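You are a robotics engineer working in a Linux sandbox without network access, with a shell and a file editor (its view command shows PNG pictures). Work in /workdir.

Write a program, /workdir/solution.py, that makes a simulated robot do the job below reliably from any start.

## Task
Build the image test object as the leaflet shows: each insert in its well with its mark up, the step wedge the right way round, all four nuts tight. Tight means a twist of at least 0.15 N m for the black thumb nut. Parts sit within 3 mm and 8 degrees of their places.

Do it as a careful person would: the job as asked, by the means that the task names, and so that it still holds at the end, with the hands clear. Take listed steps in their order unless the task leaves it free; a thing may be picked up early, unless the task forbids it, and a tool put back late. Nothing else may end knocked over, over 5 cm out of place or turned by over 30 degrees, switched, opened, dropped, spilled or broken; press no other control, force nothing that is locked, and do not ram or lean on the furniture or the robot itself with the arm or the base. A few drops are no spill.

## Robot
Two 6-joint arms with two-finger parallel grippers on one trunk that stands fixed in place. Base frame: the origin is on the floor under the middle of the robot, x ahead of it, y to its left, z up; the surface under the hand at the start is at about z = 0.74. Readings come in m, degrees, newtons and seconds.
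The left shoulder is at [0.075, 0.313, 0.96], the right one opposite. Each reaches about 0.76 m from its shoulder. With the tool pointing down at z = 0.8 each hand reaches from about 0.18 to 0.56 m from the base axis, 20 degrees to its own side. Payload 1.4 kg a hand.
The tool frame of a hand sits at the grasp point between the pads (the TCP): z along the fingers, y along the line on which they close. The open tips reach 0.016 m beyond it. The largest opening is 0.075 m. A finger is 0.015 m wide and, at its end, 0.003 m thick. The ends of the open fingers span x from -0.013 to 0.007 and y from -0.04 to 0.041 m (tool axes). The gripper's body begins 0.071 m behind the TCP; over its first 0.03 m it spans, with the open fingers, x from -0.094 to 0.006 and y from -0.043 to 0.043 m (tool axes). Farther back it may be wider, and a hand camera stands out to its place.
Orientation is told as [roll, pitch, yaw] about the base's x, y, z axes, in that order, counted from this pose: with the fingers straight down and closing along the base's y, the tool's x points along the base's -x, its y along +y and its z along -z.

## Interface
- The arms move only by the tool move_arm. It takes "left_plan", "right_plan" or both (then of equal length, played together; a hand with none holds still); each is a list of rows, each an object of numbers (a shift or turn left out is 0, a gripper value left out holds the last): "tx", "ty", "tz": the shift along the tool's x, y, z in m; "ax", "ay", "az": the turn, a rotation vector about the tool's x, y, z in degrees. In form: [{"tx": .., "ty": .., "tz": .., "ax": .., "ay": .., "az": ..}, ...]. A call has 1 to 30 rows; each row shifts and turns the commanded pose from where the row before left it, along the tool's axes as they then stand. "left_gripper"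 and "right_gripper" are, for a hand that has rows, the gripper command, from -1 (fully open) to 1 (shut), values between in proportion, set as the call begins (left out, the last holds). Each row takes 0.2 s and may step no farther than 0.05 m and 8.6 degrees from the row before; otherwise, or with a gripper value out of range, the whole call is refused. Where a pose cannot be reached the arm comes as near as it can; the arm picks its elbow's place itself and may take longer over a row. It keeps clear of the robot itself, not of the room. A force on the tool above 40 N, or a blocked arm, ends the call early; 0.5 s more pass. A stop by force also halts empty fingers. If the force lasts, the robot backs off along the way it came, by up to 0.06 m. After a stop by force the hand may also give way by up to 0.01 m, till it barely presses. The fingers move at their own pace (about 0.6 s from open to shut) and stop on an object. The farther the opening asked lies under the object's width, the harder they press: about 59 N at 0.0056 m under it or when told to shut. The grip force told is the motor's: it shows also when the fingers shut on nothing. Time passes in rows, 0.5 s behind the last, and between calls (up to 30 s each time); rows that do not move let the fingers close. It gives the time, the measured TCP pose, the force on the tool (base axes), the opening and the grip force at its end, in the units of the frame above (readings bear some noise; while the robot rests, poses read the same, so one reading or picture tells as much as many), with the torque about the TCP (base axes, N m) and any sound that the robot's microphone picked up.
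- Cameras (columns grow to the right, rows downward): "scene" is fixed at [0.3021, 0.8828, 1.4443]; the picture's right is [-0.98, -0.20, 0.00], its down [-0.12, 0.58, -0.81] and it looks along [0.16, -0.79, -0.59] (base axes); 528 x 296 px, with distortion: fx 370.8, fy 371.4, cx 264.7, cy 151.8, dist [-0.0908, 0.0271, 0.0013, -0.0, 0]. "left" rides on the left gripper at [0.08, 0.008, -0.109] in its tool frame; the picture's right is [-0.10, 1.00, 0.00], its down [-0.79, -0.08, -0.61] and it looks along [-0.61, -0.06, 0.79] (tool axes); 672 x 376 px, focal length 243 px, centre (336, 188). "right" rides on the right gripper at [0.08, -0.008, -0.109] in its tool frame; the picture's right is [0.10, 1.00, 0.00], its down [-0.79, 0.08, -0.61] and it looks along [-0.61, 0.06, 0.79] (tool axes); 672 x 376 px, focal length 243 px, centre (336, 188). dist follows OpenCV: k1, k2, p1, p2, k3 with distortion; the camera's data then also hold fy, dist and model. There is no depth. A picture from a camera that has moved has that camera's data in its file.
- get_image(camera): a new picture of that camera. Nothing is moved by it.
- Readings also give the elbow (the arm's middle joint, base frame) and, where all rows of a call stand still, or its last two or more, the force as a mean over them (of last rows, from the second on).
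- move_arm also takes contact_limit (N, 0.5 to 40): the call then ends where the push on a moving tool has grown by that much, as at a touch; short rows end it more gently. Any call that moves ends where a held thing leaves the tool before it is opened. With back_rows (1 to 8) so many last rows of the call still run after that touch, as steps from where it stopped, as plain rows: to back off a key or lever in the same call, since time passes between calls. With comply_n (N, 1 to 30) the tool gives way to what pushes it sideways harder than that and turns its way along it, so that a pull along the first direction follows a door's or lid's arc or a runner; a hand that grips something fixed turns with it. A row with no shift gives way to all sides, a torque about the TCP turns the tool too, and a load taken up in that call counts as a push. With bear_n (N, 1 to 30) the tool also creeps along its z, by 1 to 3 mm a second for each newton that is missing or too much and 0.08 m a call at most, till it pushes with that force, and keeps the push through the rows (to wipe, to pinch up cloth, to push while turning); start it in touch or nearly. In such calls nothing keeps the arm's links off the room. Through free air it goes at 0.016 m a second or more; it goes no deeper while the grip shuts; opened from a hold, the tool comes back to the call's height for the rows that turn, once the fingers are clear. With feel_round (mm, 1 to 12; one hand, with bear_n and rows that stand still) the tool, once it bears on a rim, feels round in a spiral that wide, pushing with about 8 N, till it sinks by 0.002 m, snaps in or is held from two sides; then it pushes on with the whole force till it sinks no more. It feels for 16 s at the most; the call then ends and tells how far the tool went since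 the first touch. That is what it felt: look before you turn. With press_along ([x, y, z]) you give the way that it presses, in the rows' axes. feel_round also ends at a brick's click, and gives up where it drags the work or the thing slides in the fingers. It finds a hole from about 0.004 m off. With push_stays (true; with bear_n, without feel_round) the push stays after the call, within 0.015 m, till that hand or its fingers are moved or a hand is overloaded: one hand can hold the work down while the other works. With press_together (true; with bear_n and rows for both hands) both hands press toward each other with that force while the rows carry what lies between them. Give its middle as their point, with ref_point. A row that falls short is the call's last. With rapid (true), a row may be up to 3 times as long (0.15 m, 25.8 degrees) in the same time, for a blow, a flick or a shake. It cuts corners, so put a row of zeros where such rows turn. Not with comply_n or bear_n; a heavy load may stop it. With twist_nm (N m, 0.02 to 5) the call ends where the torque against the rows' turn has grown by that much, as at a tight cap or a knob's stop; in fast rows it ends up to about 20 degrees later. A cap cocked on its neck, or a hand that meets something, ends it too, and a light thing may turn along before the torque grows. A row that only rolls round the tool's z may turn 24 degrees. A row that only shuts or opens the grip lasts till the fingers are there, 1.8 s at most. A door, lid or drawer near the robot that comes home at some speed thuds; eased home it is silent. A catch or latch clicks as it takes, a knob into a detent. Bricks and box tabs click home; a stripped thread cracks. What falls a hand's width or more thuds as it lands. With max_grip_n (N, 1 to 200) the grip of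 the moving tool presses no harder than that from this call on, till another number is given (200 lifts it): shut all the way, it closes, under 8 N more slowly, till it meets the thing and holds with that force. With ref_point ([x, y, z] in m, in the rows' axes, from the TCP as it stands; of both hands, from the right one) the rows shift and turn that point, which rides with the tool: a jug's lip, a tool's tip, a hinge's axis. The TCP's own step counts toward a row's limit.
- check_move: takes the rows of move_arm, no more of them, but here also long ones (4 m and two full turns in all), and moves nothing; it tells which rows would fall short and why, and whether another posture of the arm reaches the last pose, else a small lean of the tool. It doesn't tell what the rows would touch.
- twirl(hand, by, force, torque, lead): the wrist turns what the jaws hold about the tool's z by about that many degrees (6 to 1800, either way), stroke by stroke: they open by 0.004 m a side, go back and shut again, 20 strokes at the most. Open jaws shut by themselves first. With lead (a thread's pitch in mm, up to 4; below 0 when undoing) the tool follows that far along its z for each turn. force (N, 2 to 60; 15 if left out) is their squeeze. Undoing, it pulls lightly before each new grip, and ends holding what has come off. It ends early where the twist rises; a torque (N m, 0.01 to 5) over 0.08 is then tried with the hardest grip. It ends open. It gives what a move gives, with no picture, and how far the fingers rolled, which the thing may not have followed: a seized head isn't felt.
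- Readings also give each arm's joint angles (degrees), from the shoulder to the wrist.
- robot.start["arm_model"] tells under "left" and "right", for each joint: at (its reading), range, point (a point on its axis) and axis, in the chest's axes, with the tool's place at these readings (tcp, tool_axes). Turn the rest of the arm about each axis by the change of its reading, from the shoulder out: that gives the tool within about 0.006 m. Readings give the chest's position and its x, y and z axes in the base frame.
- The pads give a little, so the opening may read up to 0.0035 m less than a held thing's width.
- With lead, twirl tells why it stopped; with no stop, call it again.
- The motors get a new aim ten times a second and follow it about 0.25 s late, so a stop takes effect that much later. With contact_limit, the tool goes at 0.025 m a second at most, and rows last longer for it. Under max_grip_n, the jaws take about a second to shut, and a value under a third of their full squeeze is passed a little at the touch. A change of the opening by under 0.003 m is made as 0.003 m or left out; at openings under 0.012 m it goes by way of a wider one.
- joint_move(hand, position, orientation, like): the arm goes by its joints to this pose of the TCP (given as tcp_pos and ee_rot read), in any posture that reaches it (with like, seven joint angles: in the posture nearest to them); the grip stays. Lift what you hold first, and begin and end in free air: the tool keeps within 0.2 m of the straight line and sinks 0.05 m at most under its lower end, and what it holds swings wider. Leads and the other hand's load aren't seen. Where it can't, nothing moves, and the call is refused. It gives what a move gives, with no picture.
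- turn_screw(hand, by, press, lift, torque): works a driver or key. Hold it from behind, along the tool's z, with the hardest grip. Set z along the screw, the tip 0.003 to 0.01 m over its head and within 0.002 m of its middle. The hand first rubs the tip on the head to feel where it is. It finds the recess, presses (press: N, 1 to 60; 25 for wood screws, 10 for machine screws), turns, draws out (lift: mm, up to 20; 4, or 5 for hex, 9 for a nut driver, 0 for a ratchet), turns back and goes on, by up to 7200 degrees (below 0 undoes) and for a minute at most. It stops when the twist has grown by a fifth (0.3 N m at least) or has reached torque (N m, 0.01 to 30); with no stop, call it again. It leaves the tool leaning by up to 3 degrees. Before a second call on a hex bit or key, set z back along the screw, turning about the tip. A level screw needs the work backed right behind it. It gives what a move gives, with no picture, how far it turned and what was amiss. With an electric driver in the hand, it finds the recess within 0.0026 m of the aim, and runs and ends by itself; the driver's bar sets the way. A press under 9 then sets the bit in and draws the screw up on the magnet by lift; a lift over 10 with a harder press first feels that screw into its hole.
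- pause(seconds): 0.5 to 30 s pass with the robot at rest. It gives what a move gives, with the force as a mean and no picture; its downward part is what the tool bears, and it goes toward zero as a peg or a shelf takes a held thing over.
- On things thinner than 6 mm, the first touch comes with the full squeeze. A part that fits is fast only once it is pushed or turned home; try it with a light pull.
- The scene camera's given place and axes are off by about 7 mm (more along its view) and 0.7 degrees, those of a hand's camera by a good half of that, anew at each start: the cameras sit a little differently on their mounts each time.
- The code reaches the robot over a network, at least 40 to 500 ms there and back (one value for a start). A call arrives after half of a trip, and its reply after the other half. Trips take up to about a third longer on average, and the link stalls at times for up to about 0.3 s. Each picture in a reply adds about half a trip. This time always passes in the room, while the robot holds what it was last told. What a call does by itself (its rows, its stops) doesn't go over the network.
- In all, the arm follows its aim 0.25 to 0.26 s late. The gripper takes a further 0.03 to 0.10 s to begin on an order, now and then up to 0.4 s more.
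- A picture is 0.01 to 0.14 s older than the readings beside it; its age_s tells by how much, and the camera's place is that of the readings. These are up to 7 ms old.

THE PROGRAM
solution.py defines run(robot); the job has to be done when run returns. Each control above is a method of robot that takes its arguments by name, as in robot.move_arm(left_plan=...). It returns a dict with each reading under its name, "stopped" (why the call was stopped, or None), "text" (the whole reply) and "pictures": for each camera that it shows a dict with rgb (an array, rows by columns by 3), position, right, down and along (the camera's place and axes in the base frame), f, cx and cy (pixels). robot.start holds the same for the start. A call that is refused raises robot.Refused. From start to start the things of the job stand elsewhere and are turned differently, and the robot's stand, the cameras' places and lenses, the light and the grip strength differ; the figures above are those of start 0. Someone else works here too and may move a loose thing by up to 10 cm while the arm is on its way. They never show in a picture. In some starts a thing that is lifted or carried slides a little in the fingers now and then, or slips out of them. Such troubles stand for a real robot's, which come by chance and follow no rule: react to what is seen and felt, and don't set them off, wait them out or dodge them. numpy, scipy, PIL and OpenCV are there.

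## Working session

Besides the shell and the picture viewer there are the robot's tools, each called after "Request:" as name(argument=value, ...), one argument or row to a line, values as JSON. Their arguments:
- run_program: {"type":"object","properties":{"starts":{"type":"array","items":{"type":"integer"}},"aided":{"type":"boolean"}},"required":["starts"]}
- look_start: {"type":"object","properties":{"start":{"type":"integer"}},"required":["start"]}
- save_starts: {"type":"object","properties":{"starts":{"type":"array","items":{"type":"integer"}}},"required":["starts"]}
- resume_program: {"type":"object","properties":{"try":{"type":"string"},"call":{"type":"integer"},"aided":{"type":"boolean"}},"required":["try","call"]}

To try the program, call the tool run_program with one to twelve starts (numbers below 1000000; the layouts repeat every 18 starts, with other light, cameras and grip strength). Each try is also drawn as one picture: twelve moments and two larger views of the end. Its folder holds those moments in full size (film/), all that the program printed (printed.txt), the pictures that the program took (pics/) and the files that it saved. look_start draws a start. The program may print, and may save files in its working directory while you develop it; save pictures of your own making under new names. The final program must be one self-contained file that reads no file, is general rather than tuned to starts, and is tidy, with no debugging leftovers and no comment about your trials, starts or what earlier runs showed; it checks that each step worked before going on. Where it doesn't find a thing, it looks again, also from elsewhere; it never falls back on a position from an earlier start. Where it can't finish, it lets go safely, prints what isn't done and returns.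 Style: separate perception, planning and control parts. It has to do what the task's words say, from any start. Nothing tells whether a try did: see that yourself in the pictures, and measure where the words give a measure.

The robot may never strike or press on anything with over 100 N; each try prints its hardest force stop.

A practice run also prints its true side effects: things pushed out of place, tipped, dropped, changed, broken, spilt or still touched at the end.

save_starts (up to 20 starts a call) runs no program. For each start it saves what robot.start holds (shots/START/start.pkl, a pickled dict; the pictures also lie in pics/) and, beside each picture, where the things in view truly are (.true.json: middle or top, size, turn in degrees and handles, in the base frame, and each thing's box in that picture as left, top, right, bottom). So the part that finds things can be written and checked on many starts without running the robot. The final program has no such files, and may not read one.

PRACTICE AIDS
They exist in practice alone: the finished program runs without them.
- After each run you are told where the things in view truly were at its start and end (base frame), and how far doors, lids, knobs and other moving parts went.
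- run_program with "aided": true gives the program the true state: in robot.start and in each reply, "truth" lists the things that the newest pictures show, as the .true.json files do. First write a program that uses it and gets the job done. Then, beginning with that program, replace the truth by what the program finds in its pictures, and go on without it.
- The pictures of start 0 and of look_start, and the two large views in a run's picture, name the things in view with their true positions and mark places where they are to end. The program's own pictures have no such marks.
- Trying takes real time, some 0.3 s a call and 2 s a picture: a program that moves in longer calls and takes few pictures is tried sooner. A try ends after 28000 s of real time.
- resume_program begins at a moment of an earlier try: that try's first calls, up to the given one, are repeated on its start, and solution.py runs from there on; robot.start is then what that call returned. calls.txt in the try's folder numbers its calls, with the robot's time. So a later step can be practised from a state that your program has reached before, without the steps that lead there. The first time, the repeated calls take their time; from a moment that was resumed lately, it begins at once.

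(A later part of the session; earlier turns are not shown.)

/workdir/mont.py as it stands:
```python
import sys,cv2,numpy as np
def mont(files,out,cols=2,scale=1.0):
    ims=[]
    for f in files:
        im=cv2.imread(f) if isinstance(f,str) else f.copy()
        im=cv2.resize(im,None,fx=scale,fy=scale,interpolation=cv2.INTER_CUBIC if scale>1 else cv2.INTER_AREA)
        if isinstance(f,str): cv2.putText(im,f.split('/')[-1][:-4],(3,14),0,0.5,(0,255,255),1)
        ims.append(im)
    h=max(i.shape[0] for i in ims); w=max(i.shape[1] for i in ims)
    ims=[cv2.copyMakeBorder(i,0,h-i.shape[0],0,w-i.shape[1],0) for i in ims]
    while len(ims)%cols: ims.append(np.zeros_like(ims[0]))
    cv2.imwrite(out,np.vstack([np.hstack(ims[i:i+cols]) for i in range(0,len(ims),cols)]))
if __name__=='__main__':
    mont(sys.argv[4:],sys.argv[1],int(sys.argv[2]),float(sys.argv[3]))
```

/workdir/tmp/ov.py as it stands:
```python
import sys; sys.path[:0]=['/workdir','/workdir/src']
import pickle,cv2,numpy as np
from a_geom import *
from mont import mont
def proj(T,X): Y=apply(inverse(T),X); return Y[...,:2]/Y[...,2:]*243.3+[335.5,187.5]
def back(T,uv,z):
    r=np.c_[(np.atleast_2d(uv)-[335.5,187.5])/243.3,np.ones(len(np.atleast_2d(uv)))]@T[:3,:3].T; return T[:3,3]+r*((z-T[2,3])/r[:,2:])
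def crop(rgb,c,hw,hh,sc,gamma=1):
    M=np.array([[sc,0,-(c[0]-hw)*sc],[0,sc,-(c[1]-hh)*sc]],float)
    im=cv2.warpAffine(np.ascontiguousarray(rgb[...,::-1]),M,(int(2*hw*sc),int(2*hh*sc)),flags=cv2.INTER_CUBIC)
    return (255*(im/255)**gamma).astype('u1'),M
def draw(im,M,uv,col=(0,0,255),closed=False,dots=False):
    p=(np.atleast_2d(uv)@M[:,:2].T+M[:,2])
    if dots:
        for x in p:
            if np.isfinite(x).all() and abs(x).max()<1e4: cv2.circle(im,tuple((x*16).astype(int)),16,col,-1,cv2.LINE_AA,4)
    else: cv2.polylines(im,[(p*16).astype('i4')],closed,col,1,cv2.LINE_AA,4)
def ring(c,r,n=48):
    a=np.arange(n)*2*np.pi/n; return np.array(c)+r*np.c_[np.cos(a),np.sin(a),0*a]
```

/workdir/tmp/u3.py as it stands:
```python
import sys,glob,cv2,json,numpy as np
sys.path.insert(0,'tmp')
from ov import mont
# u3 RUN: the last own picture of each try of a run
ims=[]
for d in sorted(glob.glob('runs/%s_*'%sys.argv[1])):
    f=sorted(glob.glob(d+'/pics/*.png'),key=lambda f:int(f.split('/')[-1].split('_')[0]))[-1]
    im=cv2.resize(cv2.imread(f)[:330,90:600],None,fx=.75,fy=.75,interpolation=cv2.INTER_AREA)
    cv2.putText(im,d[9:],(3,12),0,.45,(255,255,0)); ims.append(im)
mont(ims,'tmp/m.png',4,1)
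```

Request:
run_program(
  starts=[736134,739145,742156,745167,748178,751189,754200,757211,760222,763233],
)

```text
start 736134: the program ran to its end; ended at 1278 s after 587 calls; force stops 0; side effects: none; picture: runs/073_start736134/film.png
truly, at the start (base frame, m): pink insert plate middle [0.504, 0.044, 0.766], turned -93.0 degrees; blue fibre insert middle [0.551, 0.277, 0.758], turned -91.0 degrees; yellow speck insert middle [0.656, 0.34, 0.758], turned -91.0 degrees; green mass insert middle [0.601, 0.21, 0.758], turned -91.0 degrees; green mass insert middle [0.655, 0.274, 0.758], turned -91.0 degrees; blue fibre insert middle [0.604, 0.342, 0.758], turned -91.0 degrees; yellow speck insert middle [0.549, 0.211, 0.758], turned -91.0 degrees; yellow speck insert middle [0.603, 0.276, 0.758], turned -91.0 degrees; green mass insert middle [0.552, 0.343, 0.758], turned -91.0 degrees; blue fibre insert middle [0.653, 0.208, 0.758], turned -91.0 degrees; step wedge middle [0.446, 0.243, 0.758], turned -1.0 degrees; clear cover plate middle [0.561, -0.168, 0.753], turned -1.0 degrees; red contrast plug middle [0.33, -0.184, 0.751], turned 27.0 degrees; white spacer middle [0.501, 0.344, 0.753], turned -91.0 degrees; white spacer middle [0.499, 0.278, 0.753], turned -91.0 degrees; white spacer middle [0.497, 0.212, 0.753], turned -91.0 degrees
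truly, at the end (base frame, m): pink insert plate middle [0.334, -0.027, 0.766], turned -92.0 degrees; blue fibre insert middle [0.375, 0.025, 0.764], turned -93.0 degrees; yellow speck insert middle [0.299, 0.029, 0.764], turned -165.0 degrees; green mass insert middle [0.372, -0.05, 0.764], turned -149.0 degrees; green mass insert middle [0.298, -0.01, 0.764], turned -165.0 degrees; blue fibre insert middle [0.295, -0.047, 0.764], turned 86.0 degrees; yellow speck insert middle [0.373, -0.013, 0.764], turned -93.0 degrees; green mass insert middle [0.337, 0.026, 0.764], turned -110.0 degrees; blue fibre insert middle [0.336, -0.011, 0.764], turned -95.0 degrees; step wedge middle [0.332, -0.086, 0.764], turned -92.0 degrees; clear cover plate middle [0.334, -0.028, 0.788], turned 88.0 degrees; red contrast plug middle [0.334, -0.028, 0.795], turned 63.0 degrees; white spacer middle [0.277, -0.111, 0.77], turned 177.0 degrees; white spacer middle [0.284, 0.062, 0.77], turned -126.0 degrees; black thumb nut middle [0.284, 0.061, 0.791], turned 63.0 degrees; black thumb nut middle [0.277, -0.111, 0.791], turned -98.0 degrees
Trying again: the nut is not where it was.
The test object is built and its nuts are tight.

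start 739145: the program ran to its end; ended at 1263 s after 582 calls; force stops 0; side effects: none; picture: runs/073_start739145/film.png
truly, at the start (base frame, m): pink insert plate middle [0.472, 0.034, 0.766], turned -105.0 degrees; blue fibre insert middle [0.545, 0.29, 0.758], turned -90.0 degrees; yellow speck insert middle [0.649, 0.356, 0.758], turned -90.0 degrees; green mass insert middle [0.597, 0.224, 0.758], turned -90.0 degrees; green mass insert middle [0.649, 0.29, 0.758], turned -90.0 degrees; blue fibre insert middle [0.597, 0.356, 0.758], turned -90.0 degrees; yellow speck insert middle [0.545, 0.224, 0.758], turned -90.0 degrees; yellow speck insert middle [0.597, 0.29, 0.758], turned -90.0 degrees; green mass insert middle [0.545, 0.356, 0.758], turned -90.0 degrees; blue fibre insert middle [0.649, 0.224, 0.758], turned -90.0 degrees; step wedge middle [0.441, 0.254, 0.758], turned 0.0 degrees; clear cover plate middle [0.545, -0.176, 0.753], turned 0.0 degrees; red contrast plug middle [0.345, -0.203, 0.751], turned 143.0 degrees; white spacer middle [0.493, 0.356, 0.753], turned -90.0 degrees; white spacer middle [0.493, 0.29, 0.753], turned -90.0 degrees; white spacer middle [0.493, 0.224, 0.753], turned -90.0 degrees
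truly, at the end (base frame, m): pink insert plate middle [0.355, -0.004, 0.766], turned -74.0 degrees; blue fibre insert middle [0.375, 0.059, 0.764], turned -65.0 degrees; yellow speck insert middle [0.303, 0.037, 0.764], turned -144.0 degrees; green mass insert middle [0.398, -0.014, 0.764], turned -132.0 degrees; green mass insert middle [0.314, 0.002, 0.764], turned -144.0 degrees; blue fibre insert middle [0.324, -0.035, 0.764], turned 110.0 degrees; yellow speck insert middle [0.387, 0.022, 0.764], turned 144.0 degrees; yellow speck insert middle [0.361, -0.025, 0.764], turned -149.0 degrees; green mass insert middle [0.34, 0.049, 0.764], turned 125.0 degrees; blue fibre insert middle [0.35, 0.012, 0.764], turned -72.0 degrees; step wedge middle [0.371, -0.06, 0.764], turned -74.0 degrees; clear cover plate middle [0.354, -0.005, 0.788], turned 106.0 degrees; red contrast plug middle [0.354, -0.005, 0.795], turned 178.0 degrees; white spacer middle [0.326, -0.102, 0.77], turned 164.0 degrees; white spacer middle [0.43, -0.072, 0.77], turned -130.0 degrees; white spacer middle [0.279, 0.064, 0.77], turned -124.0 degrees
The test object is built and its nuts are tight.

start 742156: the program ran to its end; ended at 1305 s after 591 calls; force stops 0; side effects: none; picture: runs/073_start742156/film.png
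truly, at the start (base frame, m): pink insert plate middle [0.508, 0.04, 0.766], turned -106.0 degrees; blue fibre insert middle [0.549, 0.284, 0.758], turned -89.0 degrees; yellow speck insert middle [0.652, 0.351, 0.758], turned -89.0 degrees; green mass insert middle [0.602, 0.218, 0.758], turned -89.0 degrees; green mass insert middle [0.653, 0.285, 0.758], turned -89.0 degrees; blue fibre insert middle [0.6, 0.35, 0.758], turned -89.0 degrees; yellow speck insert middle [0.55, 0.218, 0.758], turned -89.0 degrees; yellow speck insert middle [0.601, 0.284, 0.758], turned -89.0 degrees; green mass insert middle [0.548, 0.35, 0.758], turned -89.0 degrees; blue fibre insert middle [0.654, 0.219, 0.758], turned -89.0 degrees; step wedge middle [0.445, 0.246, 0.758], turned 1.0 degrees; clear cover plate middle [0.545, -0.176, 0.753], turned 0.0 degrees; red contrast plug middle [0.33, -0.315, 0.751], turned 53.0 degrees; white spacer middle [0.496, 0.349, 0.753], turned -89.0 degrees; white spacer middle [0.497, 0.283, 0.753], turned -89.0 degrees; white spacer middle [0.498, 0.217, 0.753], turned -89.0 degrees
truly, at the end (base frame, m): pink insert plate middle [0.364, -0.003, 0.766], turned -76.0 degrees; blue fibre insert middle [0.388, 0.059, 0.764], turned -84.0 degrees; yellow speck insert middle [0.315, 0.041, 0.764], turned -139.0 degrees; green mass insert middle [0.406, -0.015, 0.764], turned -130.0 degrees; green mass insert middle [0.324, 0.004, 0.764], turned -164.0 degrees; yellow speck insert middle [0.397, 0.022, 0.764], turned -2.0 degrees; yellow speck insert middle [0.37, -0.024, 0.764], turned -154.0 degrees; green mass insert middle [0.352, 0.05, 0.764], turned -148.0 degrees; blue fibre insert middle [0.361, 0.012, 0.764], turned -84.0 degrees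; step wedge middle [0.378, -0.06, 0.764], turned -77.0 degrees; clear cover plate middle [0.364, -0.003, 0.788], turned 103.0 degrees; red contrast plug middle [0.365, -0.003, 0.795], turned 101.0 degrees; white spacer middle [0.437, -0.073, 0.77], turned -132.0 degrees; white spacer middle [0.292, 0.068, 0.77], turned -126.0 degrees; white spacer middle [0.397, 0.093, 0.77], turned -111.0 degrees; black thumb nut middle [0.292, 0.068, 0.791], turned 41.0 degrees
The test object is built and its nuts are tight.

start 745167: the program ran to its end; ended at 1425 s after 593 calls; force stops 0; side effects: none; picture: runs/073_start745167/film.png
truly, at the start (base frame, m): pink insert plate middle [0.456, -0.005, 0.766], turned 179.0 degrees; blue fibre insert middle [0.545, 0.29, 0.758], turned -90.0 degrees; yellow speck insert middle [0.649, 0.356, 0.758], turned -90.0 degrees; green mass insert middle [0.597, 0.224, 0.758], turned -90.0 degrees; green mass insert middle [0.649, 0.29, 0.758], turned -90.0 degrees; blue fibre insert middle [0.597, 0.356, 0.758], turned -90.0 degrees; yellow speck insert middle [0.545, 0.224, 0.758], turned -90.0 degrees; yellow speck insert middle [0.597, 0.29, 0.758], turned -90.0 degrees; green mass insert middle [0.545, 0.356, 0.758], turned -90.0 degrees; blue fibre insert middle [0.649, 0.224, 0.758], turned -90.0 degrees; step wedge middle [0.441, 0.254, 0.758], turned 0.0 degrees; clear cover plate middle [0.545, -0.176, 0.753], turned 0.0 degrees; red contrast plug middle [0.253, -0.242, 0.751], turned 144.0 degrees; white spacer middle [0.493, 0.356, 0.753], turned -90.0 degrees; white spacer middle [0.493, 0.29, 0.753], turned -90.0 degrees; white spacer middle [0.493, 0.224, 0.753], turned -90.0 degrees
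truly, at the end (base frame, m): pink insert plate middle [0.34, 0.001, 0.766], turned 100.0 degrees; blue fibre insert middle [0.312, -0.058, 0.764], turned 95.0 degrees; yellow speck insert middle [0.387, -0.046, 0.764], turned -113.0 degrees; green mass insert middle [0.299, 0.016, 0.764], turned -173.0 degrees; green mass insert middle [0.38, -0.009, 0.764], turned -170.0 degrees; blue fibre insert middle [0.373, 0.029, 0.764], turned -79.0 degrees; yellow speck insert middle [0.305, -0.021, 0.764], turned -117.0 degrees; yellow speck insert middle [0.337, 0.022, 0.764], turned 175.0 degrees; green mass insert middle [0.349, -0.052, 0.764], turned -116.0 degrees; blue fibre insert middle [0.343, -0.015, 0.764], turned -81.0 degrees; step wedge middle [0.329, 0.059, 0.764], turned 100.0 degrees; clear cover plate middle [0.34, 0.002, 0.788], turned 100.0 degrees; red contrast plug middle [0.34, 0.002, 0.795], turned 118.0 degrees; white spacer middle [0.378, 0.095, 0.77], turned -140.0 degrees; white spacer middle [0.272, 0.076, 0.77], turned -152.0 degrees; white spacer middle [0.408, -0.074, 0.77], turned -152.0 degrees
Trying again: the blue insert is not where it was.
The test object is built and its nuts are tight.

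start 748178: the program ran to its end; ended at 1303 s after 593 calls; force stops 0; side effects: none; picture: runs/073_start748178/film.png
truly, at the start (base frame, m): pink insert plate middle [0.457, -0.084, 0.766], turned -162.0 degrees; blue fibre insert middle [0.547, 0.166, 0.758], turned -86.0 degrees; yellow speck insert middle [0.646, 0.239, 0.758], turned -86.0 degrees; green mass insert middle [0.604, 0.104, 0.758], turned -86.0 degrees; green mass insert middle [0.651, 0.174, 0.758], turned -86.0 degrees; blue fibre insert middle [0.594, 0.236, 0.758], turned -86.0 degrees; yellow speck insert middle [0.552, 0.1, 0.758], turned -86.0 degrees; yellow speck insert middle [0.599, 0.17, 0.758], turned -86.0 degrees; green mass insert middle [0.542, 0.232, 0.758], turned -86.0 degrees; blue fibre insert middle [0.655, 0.108, 0.758], turned -86.0 degrees; step wedge middle [0.446, 0.123, 0.758], turned 4.0 degrees; clear cover plate middle [0.545, -0.276, 0.753], turned 0.0 degrees; red contrast plug middle [0.304, -0.333, 0.751], turned -118.0 degrees; white spacer middle [0.49, 0.228, 0.753], turned -86.0 degrees; white spacer middle [0.495, 0.162, 0.753], turned -86.0 degrees; white spacer middle [0.5, 0.096, 0.753], turned -86.0 degrees
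truly, at the end (base frame, m): pink insert plate middle [0.323, -0.023, 0.766], turned -91.0 degrees; blue fibre insert middle [0.362, 0.03, 0.764], turned -92.0 degrees; yellow speck insert middle [0.287, 0.033, 0.764], turned -161.0 degrees; green mass insert middle [0.361, -0.046, 0.764], turned -159.0 degrees; green mass insert middle [0.285, -0.005, 0.764], turned -142.0 degrees; blue fibre insert middle [0.285, -0.043, 0.764], turned -92.0 degrees; yellow speck insert middle [0.361, -0.007, 0.764], turned 56.0 degrees; yellow speck insert middle [0.323, -0.044, 0.764], turned -167.0 degrees; green mass insert middle [0.324, 0.031, 0.764], turned -104.0 degrees; blue fibre insert middle [0.324, -0.006, 0.764], turned -94.0 degrees; step wedge middle [0.322, -0.082, 0.764], turned -91.0 degrees; clear cover plate middle [0.324, -0.023, 0.788], turned 89.0 degrees; red contrast plug middle [0.324, -0.024, 0.795], turned -66.0 degrees; white spacer middle [0.268, -0.107, 0.77], turned -123.0 degrees; white spacer middle [0.271, 0.064, 0.77], turned -51.0 degrees; black thumb nut middle [0.271, 0.064, 0.791], turned 61.0 degrees
The test object is built and its nuts are tight.

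start 751189: the program ran to its end; ended at 1618 s after 611 calls; force stops 0; side effects: none; picture: runs/073_start751189/film.png
truly, at the start (base frame, m): pink insert plate middle [0.485, 0.04, 0.766], turned -101.0 degrees; blue fibre insert middle [0.542, 0.288, 0.758], turned -92.0 degrees; yellow speck insert middle [0.648, 0.351, 0.758], turned -92.0 degrees; green mass insert middle [0.592, 0.221, 0.758], turned -92.0 degrees; green mass insert middle [0.646, 0.285, 0.758], turned -92.0 degrees; blue fibre insert middle [0.596, 0.353, 0.758], turned -92.0 degrees; yellow speck insert middle [0.54, 0.222, 0.758], turned -92.0 degrees; yellow speck insert middle [0.594, 0.287, 0.758], turned -92.0 degrees; green mass insert middle [0.544, 0.354, 0.758], turned -92.0 degrees; blue fibre insert middle [0.644, 0.219, 0.758], turned -92.0 degrees; step wedge middle [0.437, 0.255, 0.758], turned -2.0 degrees; clear cover plate middle [0.545, -0.176, 0.753], turned 0.0 degrees; red contrast plug middle [0.357, -0.199, 0.751], turned -97.0 degrees; white spacer middle [0.492, 0.356, 0.753], turned -92.0 degrees; white spacer middle [0.49, 0.29, 0.753], turned -92.0 degrees; white spacer middle [0.488, 0.224, 0.753], turned -92.0 degrees
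truly, at the end (base frame, m): pink insert plate middle [0.325, -0.025, 0.766], turned -92.0 degrees; blue fibre insert middle [0.365, 0.029, 0.764], turned -90.0 degrees; yellow speck insert middle [0.288, 0.031, 0.764], turned -164.0 degrees; green mass insert middle [0.288, -0.007, 0.764], turned -166.0 degrees; blue fibre insert middle [0.287, -0.045, 0.764], turned -94.0 degrees; yellow speck insert middle [0.364, -0.009, 0.764], turned -20.0 degrees; green mass insert middle [0.327, 0.03, 0.764], turned -128.0 degrees; blue fibre insert middle [0.325, -0.009, 0.764], turned -92.0 degrees; step wedge middle [0.323, -0.083, 0.764], turned -92.0 degrees; clear cover plate middle [0.325, -0.025, 0.788], turned 88.0 degrees; red contrast plug middle [0.324, -0.026, 0.795], turned -81.0 degrees; white spacer middle [0.269, -0.109, 0.77], turned -166.0 degrees; white spacer middle [0.274, 0.063, 0.77], turned -129.0 degrees; black thumb nut middle [0.274, 0.063, 0.791], turned 69.0 degrees; black thumb nut middle [0.269, -0.109, 0.791], turned -80.0 degrees; black thumb nut middle [0.377, -0.112, 0.791], turned 3.0 degrees
Trying again: the spacer is not where it was.
Trying again: the spacer is not where it was.
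The test object is built and its nuts are tight.

start 754200: the program ran to its end; ended at 1228 s after 593 calls; force stops 0; side effects: none; picture: runs/073_start754200/film.png
truly, at the start (base frame, m): pink insert plate middle [0.534, 0.039, 0.766], turned 111.0 degrees; blue fibre insert middle [0.545, 0.29, 0.758], turned -90.0 degrees; yellow speck insert middle [0.649, 0.356, 0.758], turned -90.0 degrees; green mass insert middle [0.597, 0.224, 0.758], turned -90.0 degrees; green mass insert middle [0.649, 0.29, 0.758], turned -90.0 degrees; blue fibre insert middle [0.597, 0.356, 0.758], turned -90.0 degrees; yellow speck insert middle [0.545, 0.224, 0.758], turned -90.0 degrees; yellow speck insert middle [0.597, 0.29, 0.758], turned -90.0 degrees; green mass insert middle [0.545, 0.356, 0.758], turned -90.0 degrees; blue fibre insert middle [0.649, 0.224, 0.758], turned -90.0 degrees; step wedge middle [0.441, 0.254, 0.758], turned 0.0 degrees; clear cover plate middle [0.545, -0.176, 0.753], turned 0.0 degrees; red contrast plug middle [0.282, -0.231, 0.751], turned 0.0 degrees; white spacer middle [0.493, 0.356, 0.753], turned -90.0 degrees; white spacer middle [0.493, 0.29, 0.753], turned -90.0 degrees; white spacer middle [0.493, 0.224, 0.753], turned -90.0 degrees
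truly, at the end (base frame, m): pink insert plate middle [0.354, -0.006, 0.766], turned 102.0 degrees; blue fibre insert middle [0.328, -0.068, 0.764], turned 101.0 degrees; yellow speck insert middle [0.403, -0.051, 0.764], turned -114.0 degrees; green mass insert middle [0.313, 0.007, 0.764], turned -168.0 degrees; green mass insert middle [0.394, -0.014, 0.764], turned -167.0 degrees; blue fibre insert middle [0.387, 0.023, 0.764], turned -80.0 degrees; yellow speck insert middle [0.32, -0.03, 0.764], turned -112.0 degrees; yellow speck insert middle [0.349, 0.015, 0.764], turned 176.0 degrees; green mass insert middle [0.366, -0.059, 0.764], turned 117.0 degrees; blue fibre insert middle [0.358, -0.022, 0.764], turned -74.0 degrees; step wedge middle [0.341, 0.051, 0.764], turned 102.0 degrees; clear cover plate middle [0.355, -0.006, 0.788], turned 102.0 degrees; red contrast plug middle [0.354, -0.006, 0.795], turned -6.0 degrees; white spacer middle [0.389, 0.09, 0.77], turned -113.0 degrees; white spacer middle [0.284, 0.067, 0.77], turned -150.0 degrees; white spacer middle [0.425, -0.079, 0.77], turned -110.0 degrees
The test object is built and its nuts are tight.

start 757211: the program ran to its end; ended at 1250 s after 600 calls; force stops 0; side effects: none; picture: runs/073_start757211/film.png
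truly, at the start (base frame, m): pink insert plate middle [0.462, -0.017, 0.766], turned 108.0 degrees; blue fibre insert middle [0.545, 0.24, 0.758], turned -90.0 degrees; yellow speck insert middle [0.649, 0.306, 0.758], turned -90.0 degrees; green mass insert middle [0.597, 0.174, 0.758], turned -90.0 degrees; green mass insert middle [0.649, 0.24, 0.758], turned -90.0 degrees; blue fibre insert middle [0.597, 0.306, 0.758], turned -90.0 degrees; yellow speck insert middle [0.545, 0.174, 0.758], turned -90.0 degrees; yellow speck insert middle [0.597, 0.24, 0.758], turned -90.0 degrees; green mass insert middle [0.545, 0.306, 0.758], turned -90.0 degrees; blue fibre insert middle [0.649, 0.174, 0.758], turned -90.0 degrees; step wedge middle [0.441, 0.204, 0.758], turned 0.0 degrees; clear cover plate middle [0.545, -0.226, 0.753], turned 0.0 degrees; red contrast plug middle [0.282, -0.229, 0.751], turned 0.0 degrees; white spacer middle [0.493, 0.306, 0.753], turned -90.0 degrees; white spacer middle [0.493, 0.24, 0.753], turned -90.0 degrees; white spacer middle [0.493, 0.174, 0.753], turned -90.0 degrees
truly, at the end (base frame, m): pink insert plate middle [0.336, 0.001, 0.766], turned 99.0 degrees; blue fibre insert middle [0.307, -0.059, 0.764], turned 99.0 degrees; yellow speck insert middle [0.382, -0.046, 0.764], turned -117.0 degrees; green mass insert middle [0.295, 0.016, 0.764], turned -158.0 degrees; green mass insert middle [0.376, -0.009, 0.764], turned -165.0 degrees; blue fibre insert middle [0.37, 0.028, 0.764], turned -74.0 degrees; yellow speck insert middle [0.301, -0.021, 0.764], turned 171.0 degrees; yellow speck insert middle [0.333, 0.023, 0.764], turned 178.0 degrees; green mass insert middle [0.345, -0.053, 0.764], turned -115.0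 degrees; blue fibre insert middle [0.339, -0.015, 0.764], turned -75.0 degrees; step wedge middle [0.327, 0.059, 0.764], turned 100.0 degrees; clear cover plate middle [0.335, 0.001, 0.788], turned 100.0 degrees; red contrast plug middle [0.335, 0.0, 0.795], turned -10.0 degrees; white spacer middle [0.375, 0.095, 0.77], turned -117.0 degrees; white spacer middle [0.268, 0.077, 0.77], turned -153.0 degrees; white spacer middle [0.403, -0.076, 0.77], turned -132.0 degrees
Trying again: the nut is not tight yet.
The test object is built and its nuts are tight.

start 760222: the program ran to its end; ended at 1222 s after 589 calls; force stops 0; side effects: none; picture: runs/073_start760222/film.png
truly, at the start (base frame, m): pink insert plate middle [0.45, -0.059, 0.766], turned 86.0 degrees; blue fibre insert middle [0.545, 0.19, 0.758], turned -90.0 degrees; yellow speck insert middle [0.649, 0.256, 0.758], turned -90.0 degrees; green mass insert middle [0.597, 0.124, 0.758], turned -90.0 degrees; green mass insert middle [0.649, 0.19, 0.758], turned -90.0 degrees; blue fibre insert middle [0.597, 0.256, 0.758], turned -90.0 degrees; yellow speck insert middle [0.545, 0.124, 0.758], turned -90.0 degrees; yellow speck insert middle [0.597, 0.19, 0.758], turned -90.0 degrees; green mass insert middle [0.545, 0.256, 0.758], turned -90.0 degrees; blue fibre insert middle [0.649, 0.124, 0.758], turned -90.0 degrees; step wedge middle [0.441, 0.154, 0.758], turned 0.0 degrees; clear cover plate middle [0.55, -0.277, 0.753], turned 3.0 degrees; red contrast plug middle [0.323, -0.352, 0.751], turned -147.0 degrees; white spacer middle [0.493, 0.256, 0.753], turned -90.0 degrees; white spacer middle [0.493, 0.19, 0.753], turned -90.0 degrees; white spacer middle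 [0.493, 0.124, 0.753], turned -90.0 degrees
truly, at the end (base frame, m): pink insert plate middle [0.323, -0.013, 0.766], turned 95.0 degrees; blue fibre insert middle [0.29, -0.07, 0.764], turned 94.0 degrees; yellow speck insert middle [0.365, -0.062, 0.764], turned -118.0 degrees; green mass insert middle [0.283, 0.006, 0.764], turned -140.0 degrees; green mass insert middle [0.362, -0.024, 0.764], turned -159.0 degrees; blue fibre insert middle [0.359, 0.013, 0.764], turned -88.0 degrees; yellow speck insert middle [0.286, -0.032, 0.764], turned -50.0 degrees; yellow speck insert middle [0.321, 0.009, 0.764], turned -54.0 degrees; green mass insert middle [0.327, -0.066, 0.764], turned -102.0 degrees; blue fibre insert middle [0.324, -0.029, 0.764], turned -82.0 degrees; step wedge middle [0.317, 0.046, 0.764], turned 95.0 degrees; clear cover plate middle [0.323, -0.013, 0.788], turned -85.0 degrees; red contrast plug middle [0.323, -0.013, 0.795], turned -105.0 degrees; white spacer middle [0.368, 0.078, 0.77], turned -119.0 degrees; white spacer middle [0.261, 0.068, 0.77], turned -119.0 degrees; white spacer middle [0.384, -0.093, 0.77], turned -71.0 degrees
The test object is built and its nuts are tight.

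start 763233: the program ran to its end; ended at 1226 s after 584 calls; force stops 0; side effects: none; picture: runs/073_start763233/film.png
truly, at the start (base frame, m): pink insert plate middle [0.494, -0.076, 0.766], turned -93.0 degrees; blue fibre insert middle [0.545, 0.19, 0.758], turned -90.0 degrees; yellow speck insert middle [0.649, 0.256, 0.758], turned -90.0 degrees; green mass insert middle [0.597, 0.124, 0.758], turned -90.0 degrees; green mass insert middle [0.649, 0.19, 0.758], turned -90.0 degrees; blue fibre insert middle [0.597, 0.256, 0.758], turned -90.0 degrees; yellow speck insert middle [0.545, 0.124, 0.758], turned -90.0 degrees; yellow speck insert middle [0.597, 0.19, 0.758], turned -90.0 degrees; green mass insert middle [0.545, 0.256, 0.758], turned -90.0 degrees; blue fibre insert middle [0.649, 0.124, 0.758], turned -90.0 degrees; step wedge middle [0.441, 0.154, 0.758], turned 0.0 degrees; clear cover plate middle [0.545, -0.281, 0.753], turned -3.0 degrees; red contrast plug middle [0.307, -0.36, 0.751], turned -179.0 degrees; white spacer middle [0.493, 0.256, 0.753], turned -90.0 degrees; white spacer middle [0.493, 0.19, 0.753], turned -90.0 degrees; white spacer middle [0.493, 0.124, 0.753], turned -90.0 degrees
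truly, at the end (base frame, m): pink insert plate middle [0.326, -0.007, 0.766], turned -82.0 degrees; blue fibre insert middle [0.356, 0.052, 0.764], turned -86.0 degrees; yellow speck insert middle [0.281, 0.042, 0.764], turned -155.0 degrees; green mass insert middle [0.367, -0.023, 0.764], turned -119.0 degrees; green mass insert middle [0.287, 0.004, 0.764], turned -157.0 degrees; blue fibre insert middle [0.291, -0.034, 0.764], turned 99.0 degrees; yellow speck insert middle [0.362, 0.014, 0.764], turned -155.0 degrees; green mass insert middle [0.318, 0.047, 0.764], turned 132.0 degrees; blue fibre insert middle [0.324, 0.009, 0.764], turned -81.0 degrees; step wedge middle [0.334, -0.065, 0.764], turned -82.0 degrees; clear cover plate middle [0.326, -0.007, 0.788], turned -82.0 degrees; red contrast plug middle [0.326, -0.007, 0.795], turned -118.0 degrees; white spacer middle [0.285, -0.099, 0.77], turned -154.0 degrees; white spacer middle [0.261, 0.071, 0.77], turned -136.0 degrees; white spacer middle [0.367, 0.086, 0.77], turned -118.0 degrees; black thumb nut middle [0.261, 0.071, 0.791], turned 65.0 degrees
The test object is built and its nuts are tight.
```

```bash
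cd /workdir && cmp solution.py runs/073_start736134/solution.py && echo same && grep -n "open(\|truth\|pickle\|imwrite\|^import\|^from" solution.py; timeout 60 python3 tmp/u3.py 073; for a in "736134 0.334 -0.027 -92" "751189 0.325 -0.025 -92" "763233 0.326 -0.007 -82"; do set -- $a; echo $1; timeout 40 python3 tmp/z2.py 073_start$1 $2 $3 $4 605 | grep -v " -$" | tail -3; done; grep -il "left the\|slip" runs/073_*/printed.txt
```

```text
same
11:import contextlib
12:import copy
13:import functools
14:import itertools
15:import math
17:import cv2
18:import numpy as np
19:from scipy.linalg import block_diag
20:from scipy.optimize import least_squares
21:from scipy.spatial.distance import cdist
736134
627 r 0.57   -7   -0   -4    0   -1   -1
632 r 0.63    .    .   -2    .   -2   -1
638 r 0.65   14    .   -2    7   -2   -1
751189
654 r 0.70   -1  -24   -4   -1   -4    0
658 r 0.64    .    .   -3    .   -4   -0
665 r 0.68    .    .   -4   -0   -4   -1
763233
615 l 0.51   -6   -0    3   -0    .   -1
629 r 0.64    .    .    1    .   -2   -1
635 r 0.68    .    .    1   -8   -3   -1
```

View /workdir/tmp/m.png

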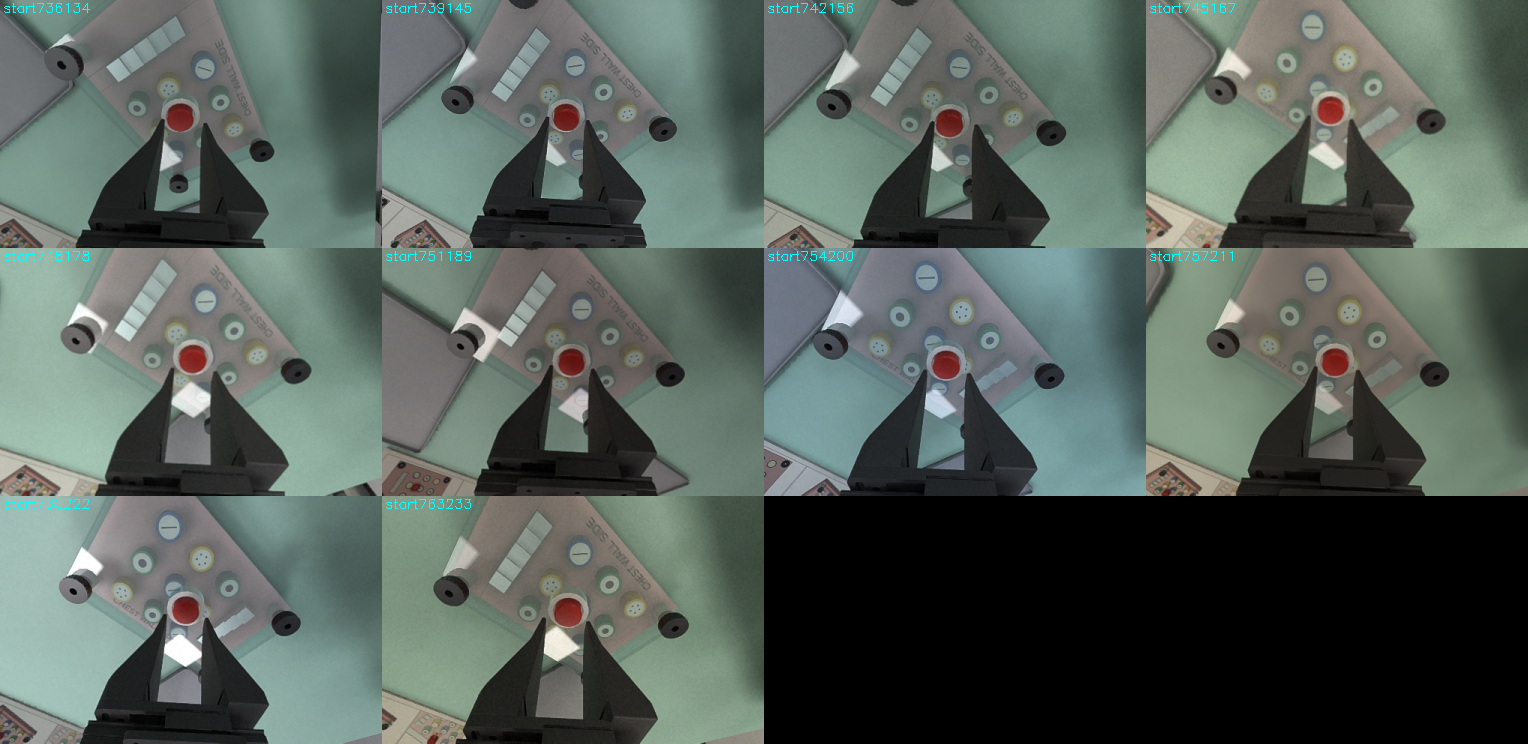

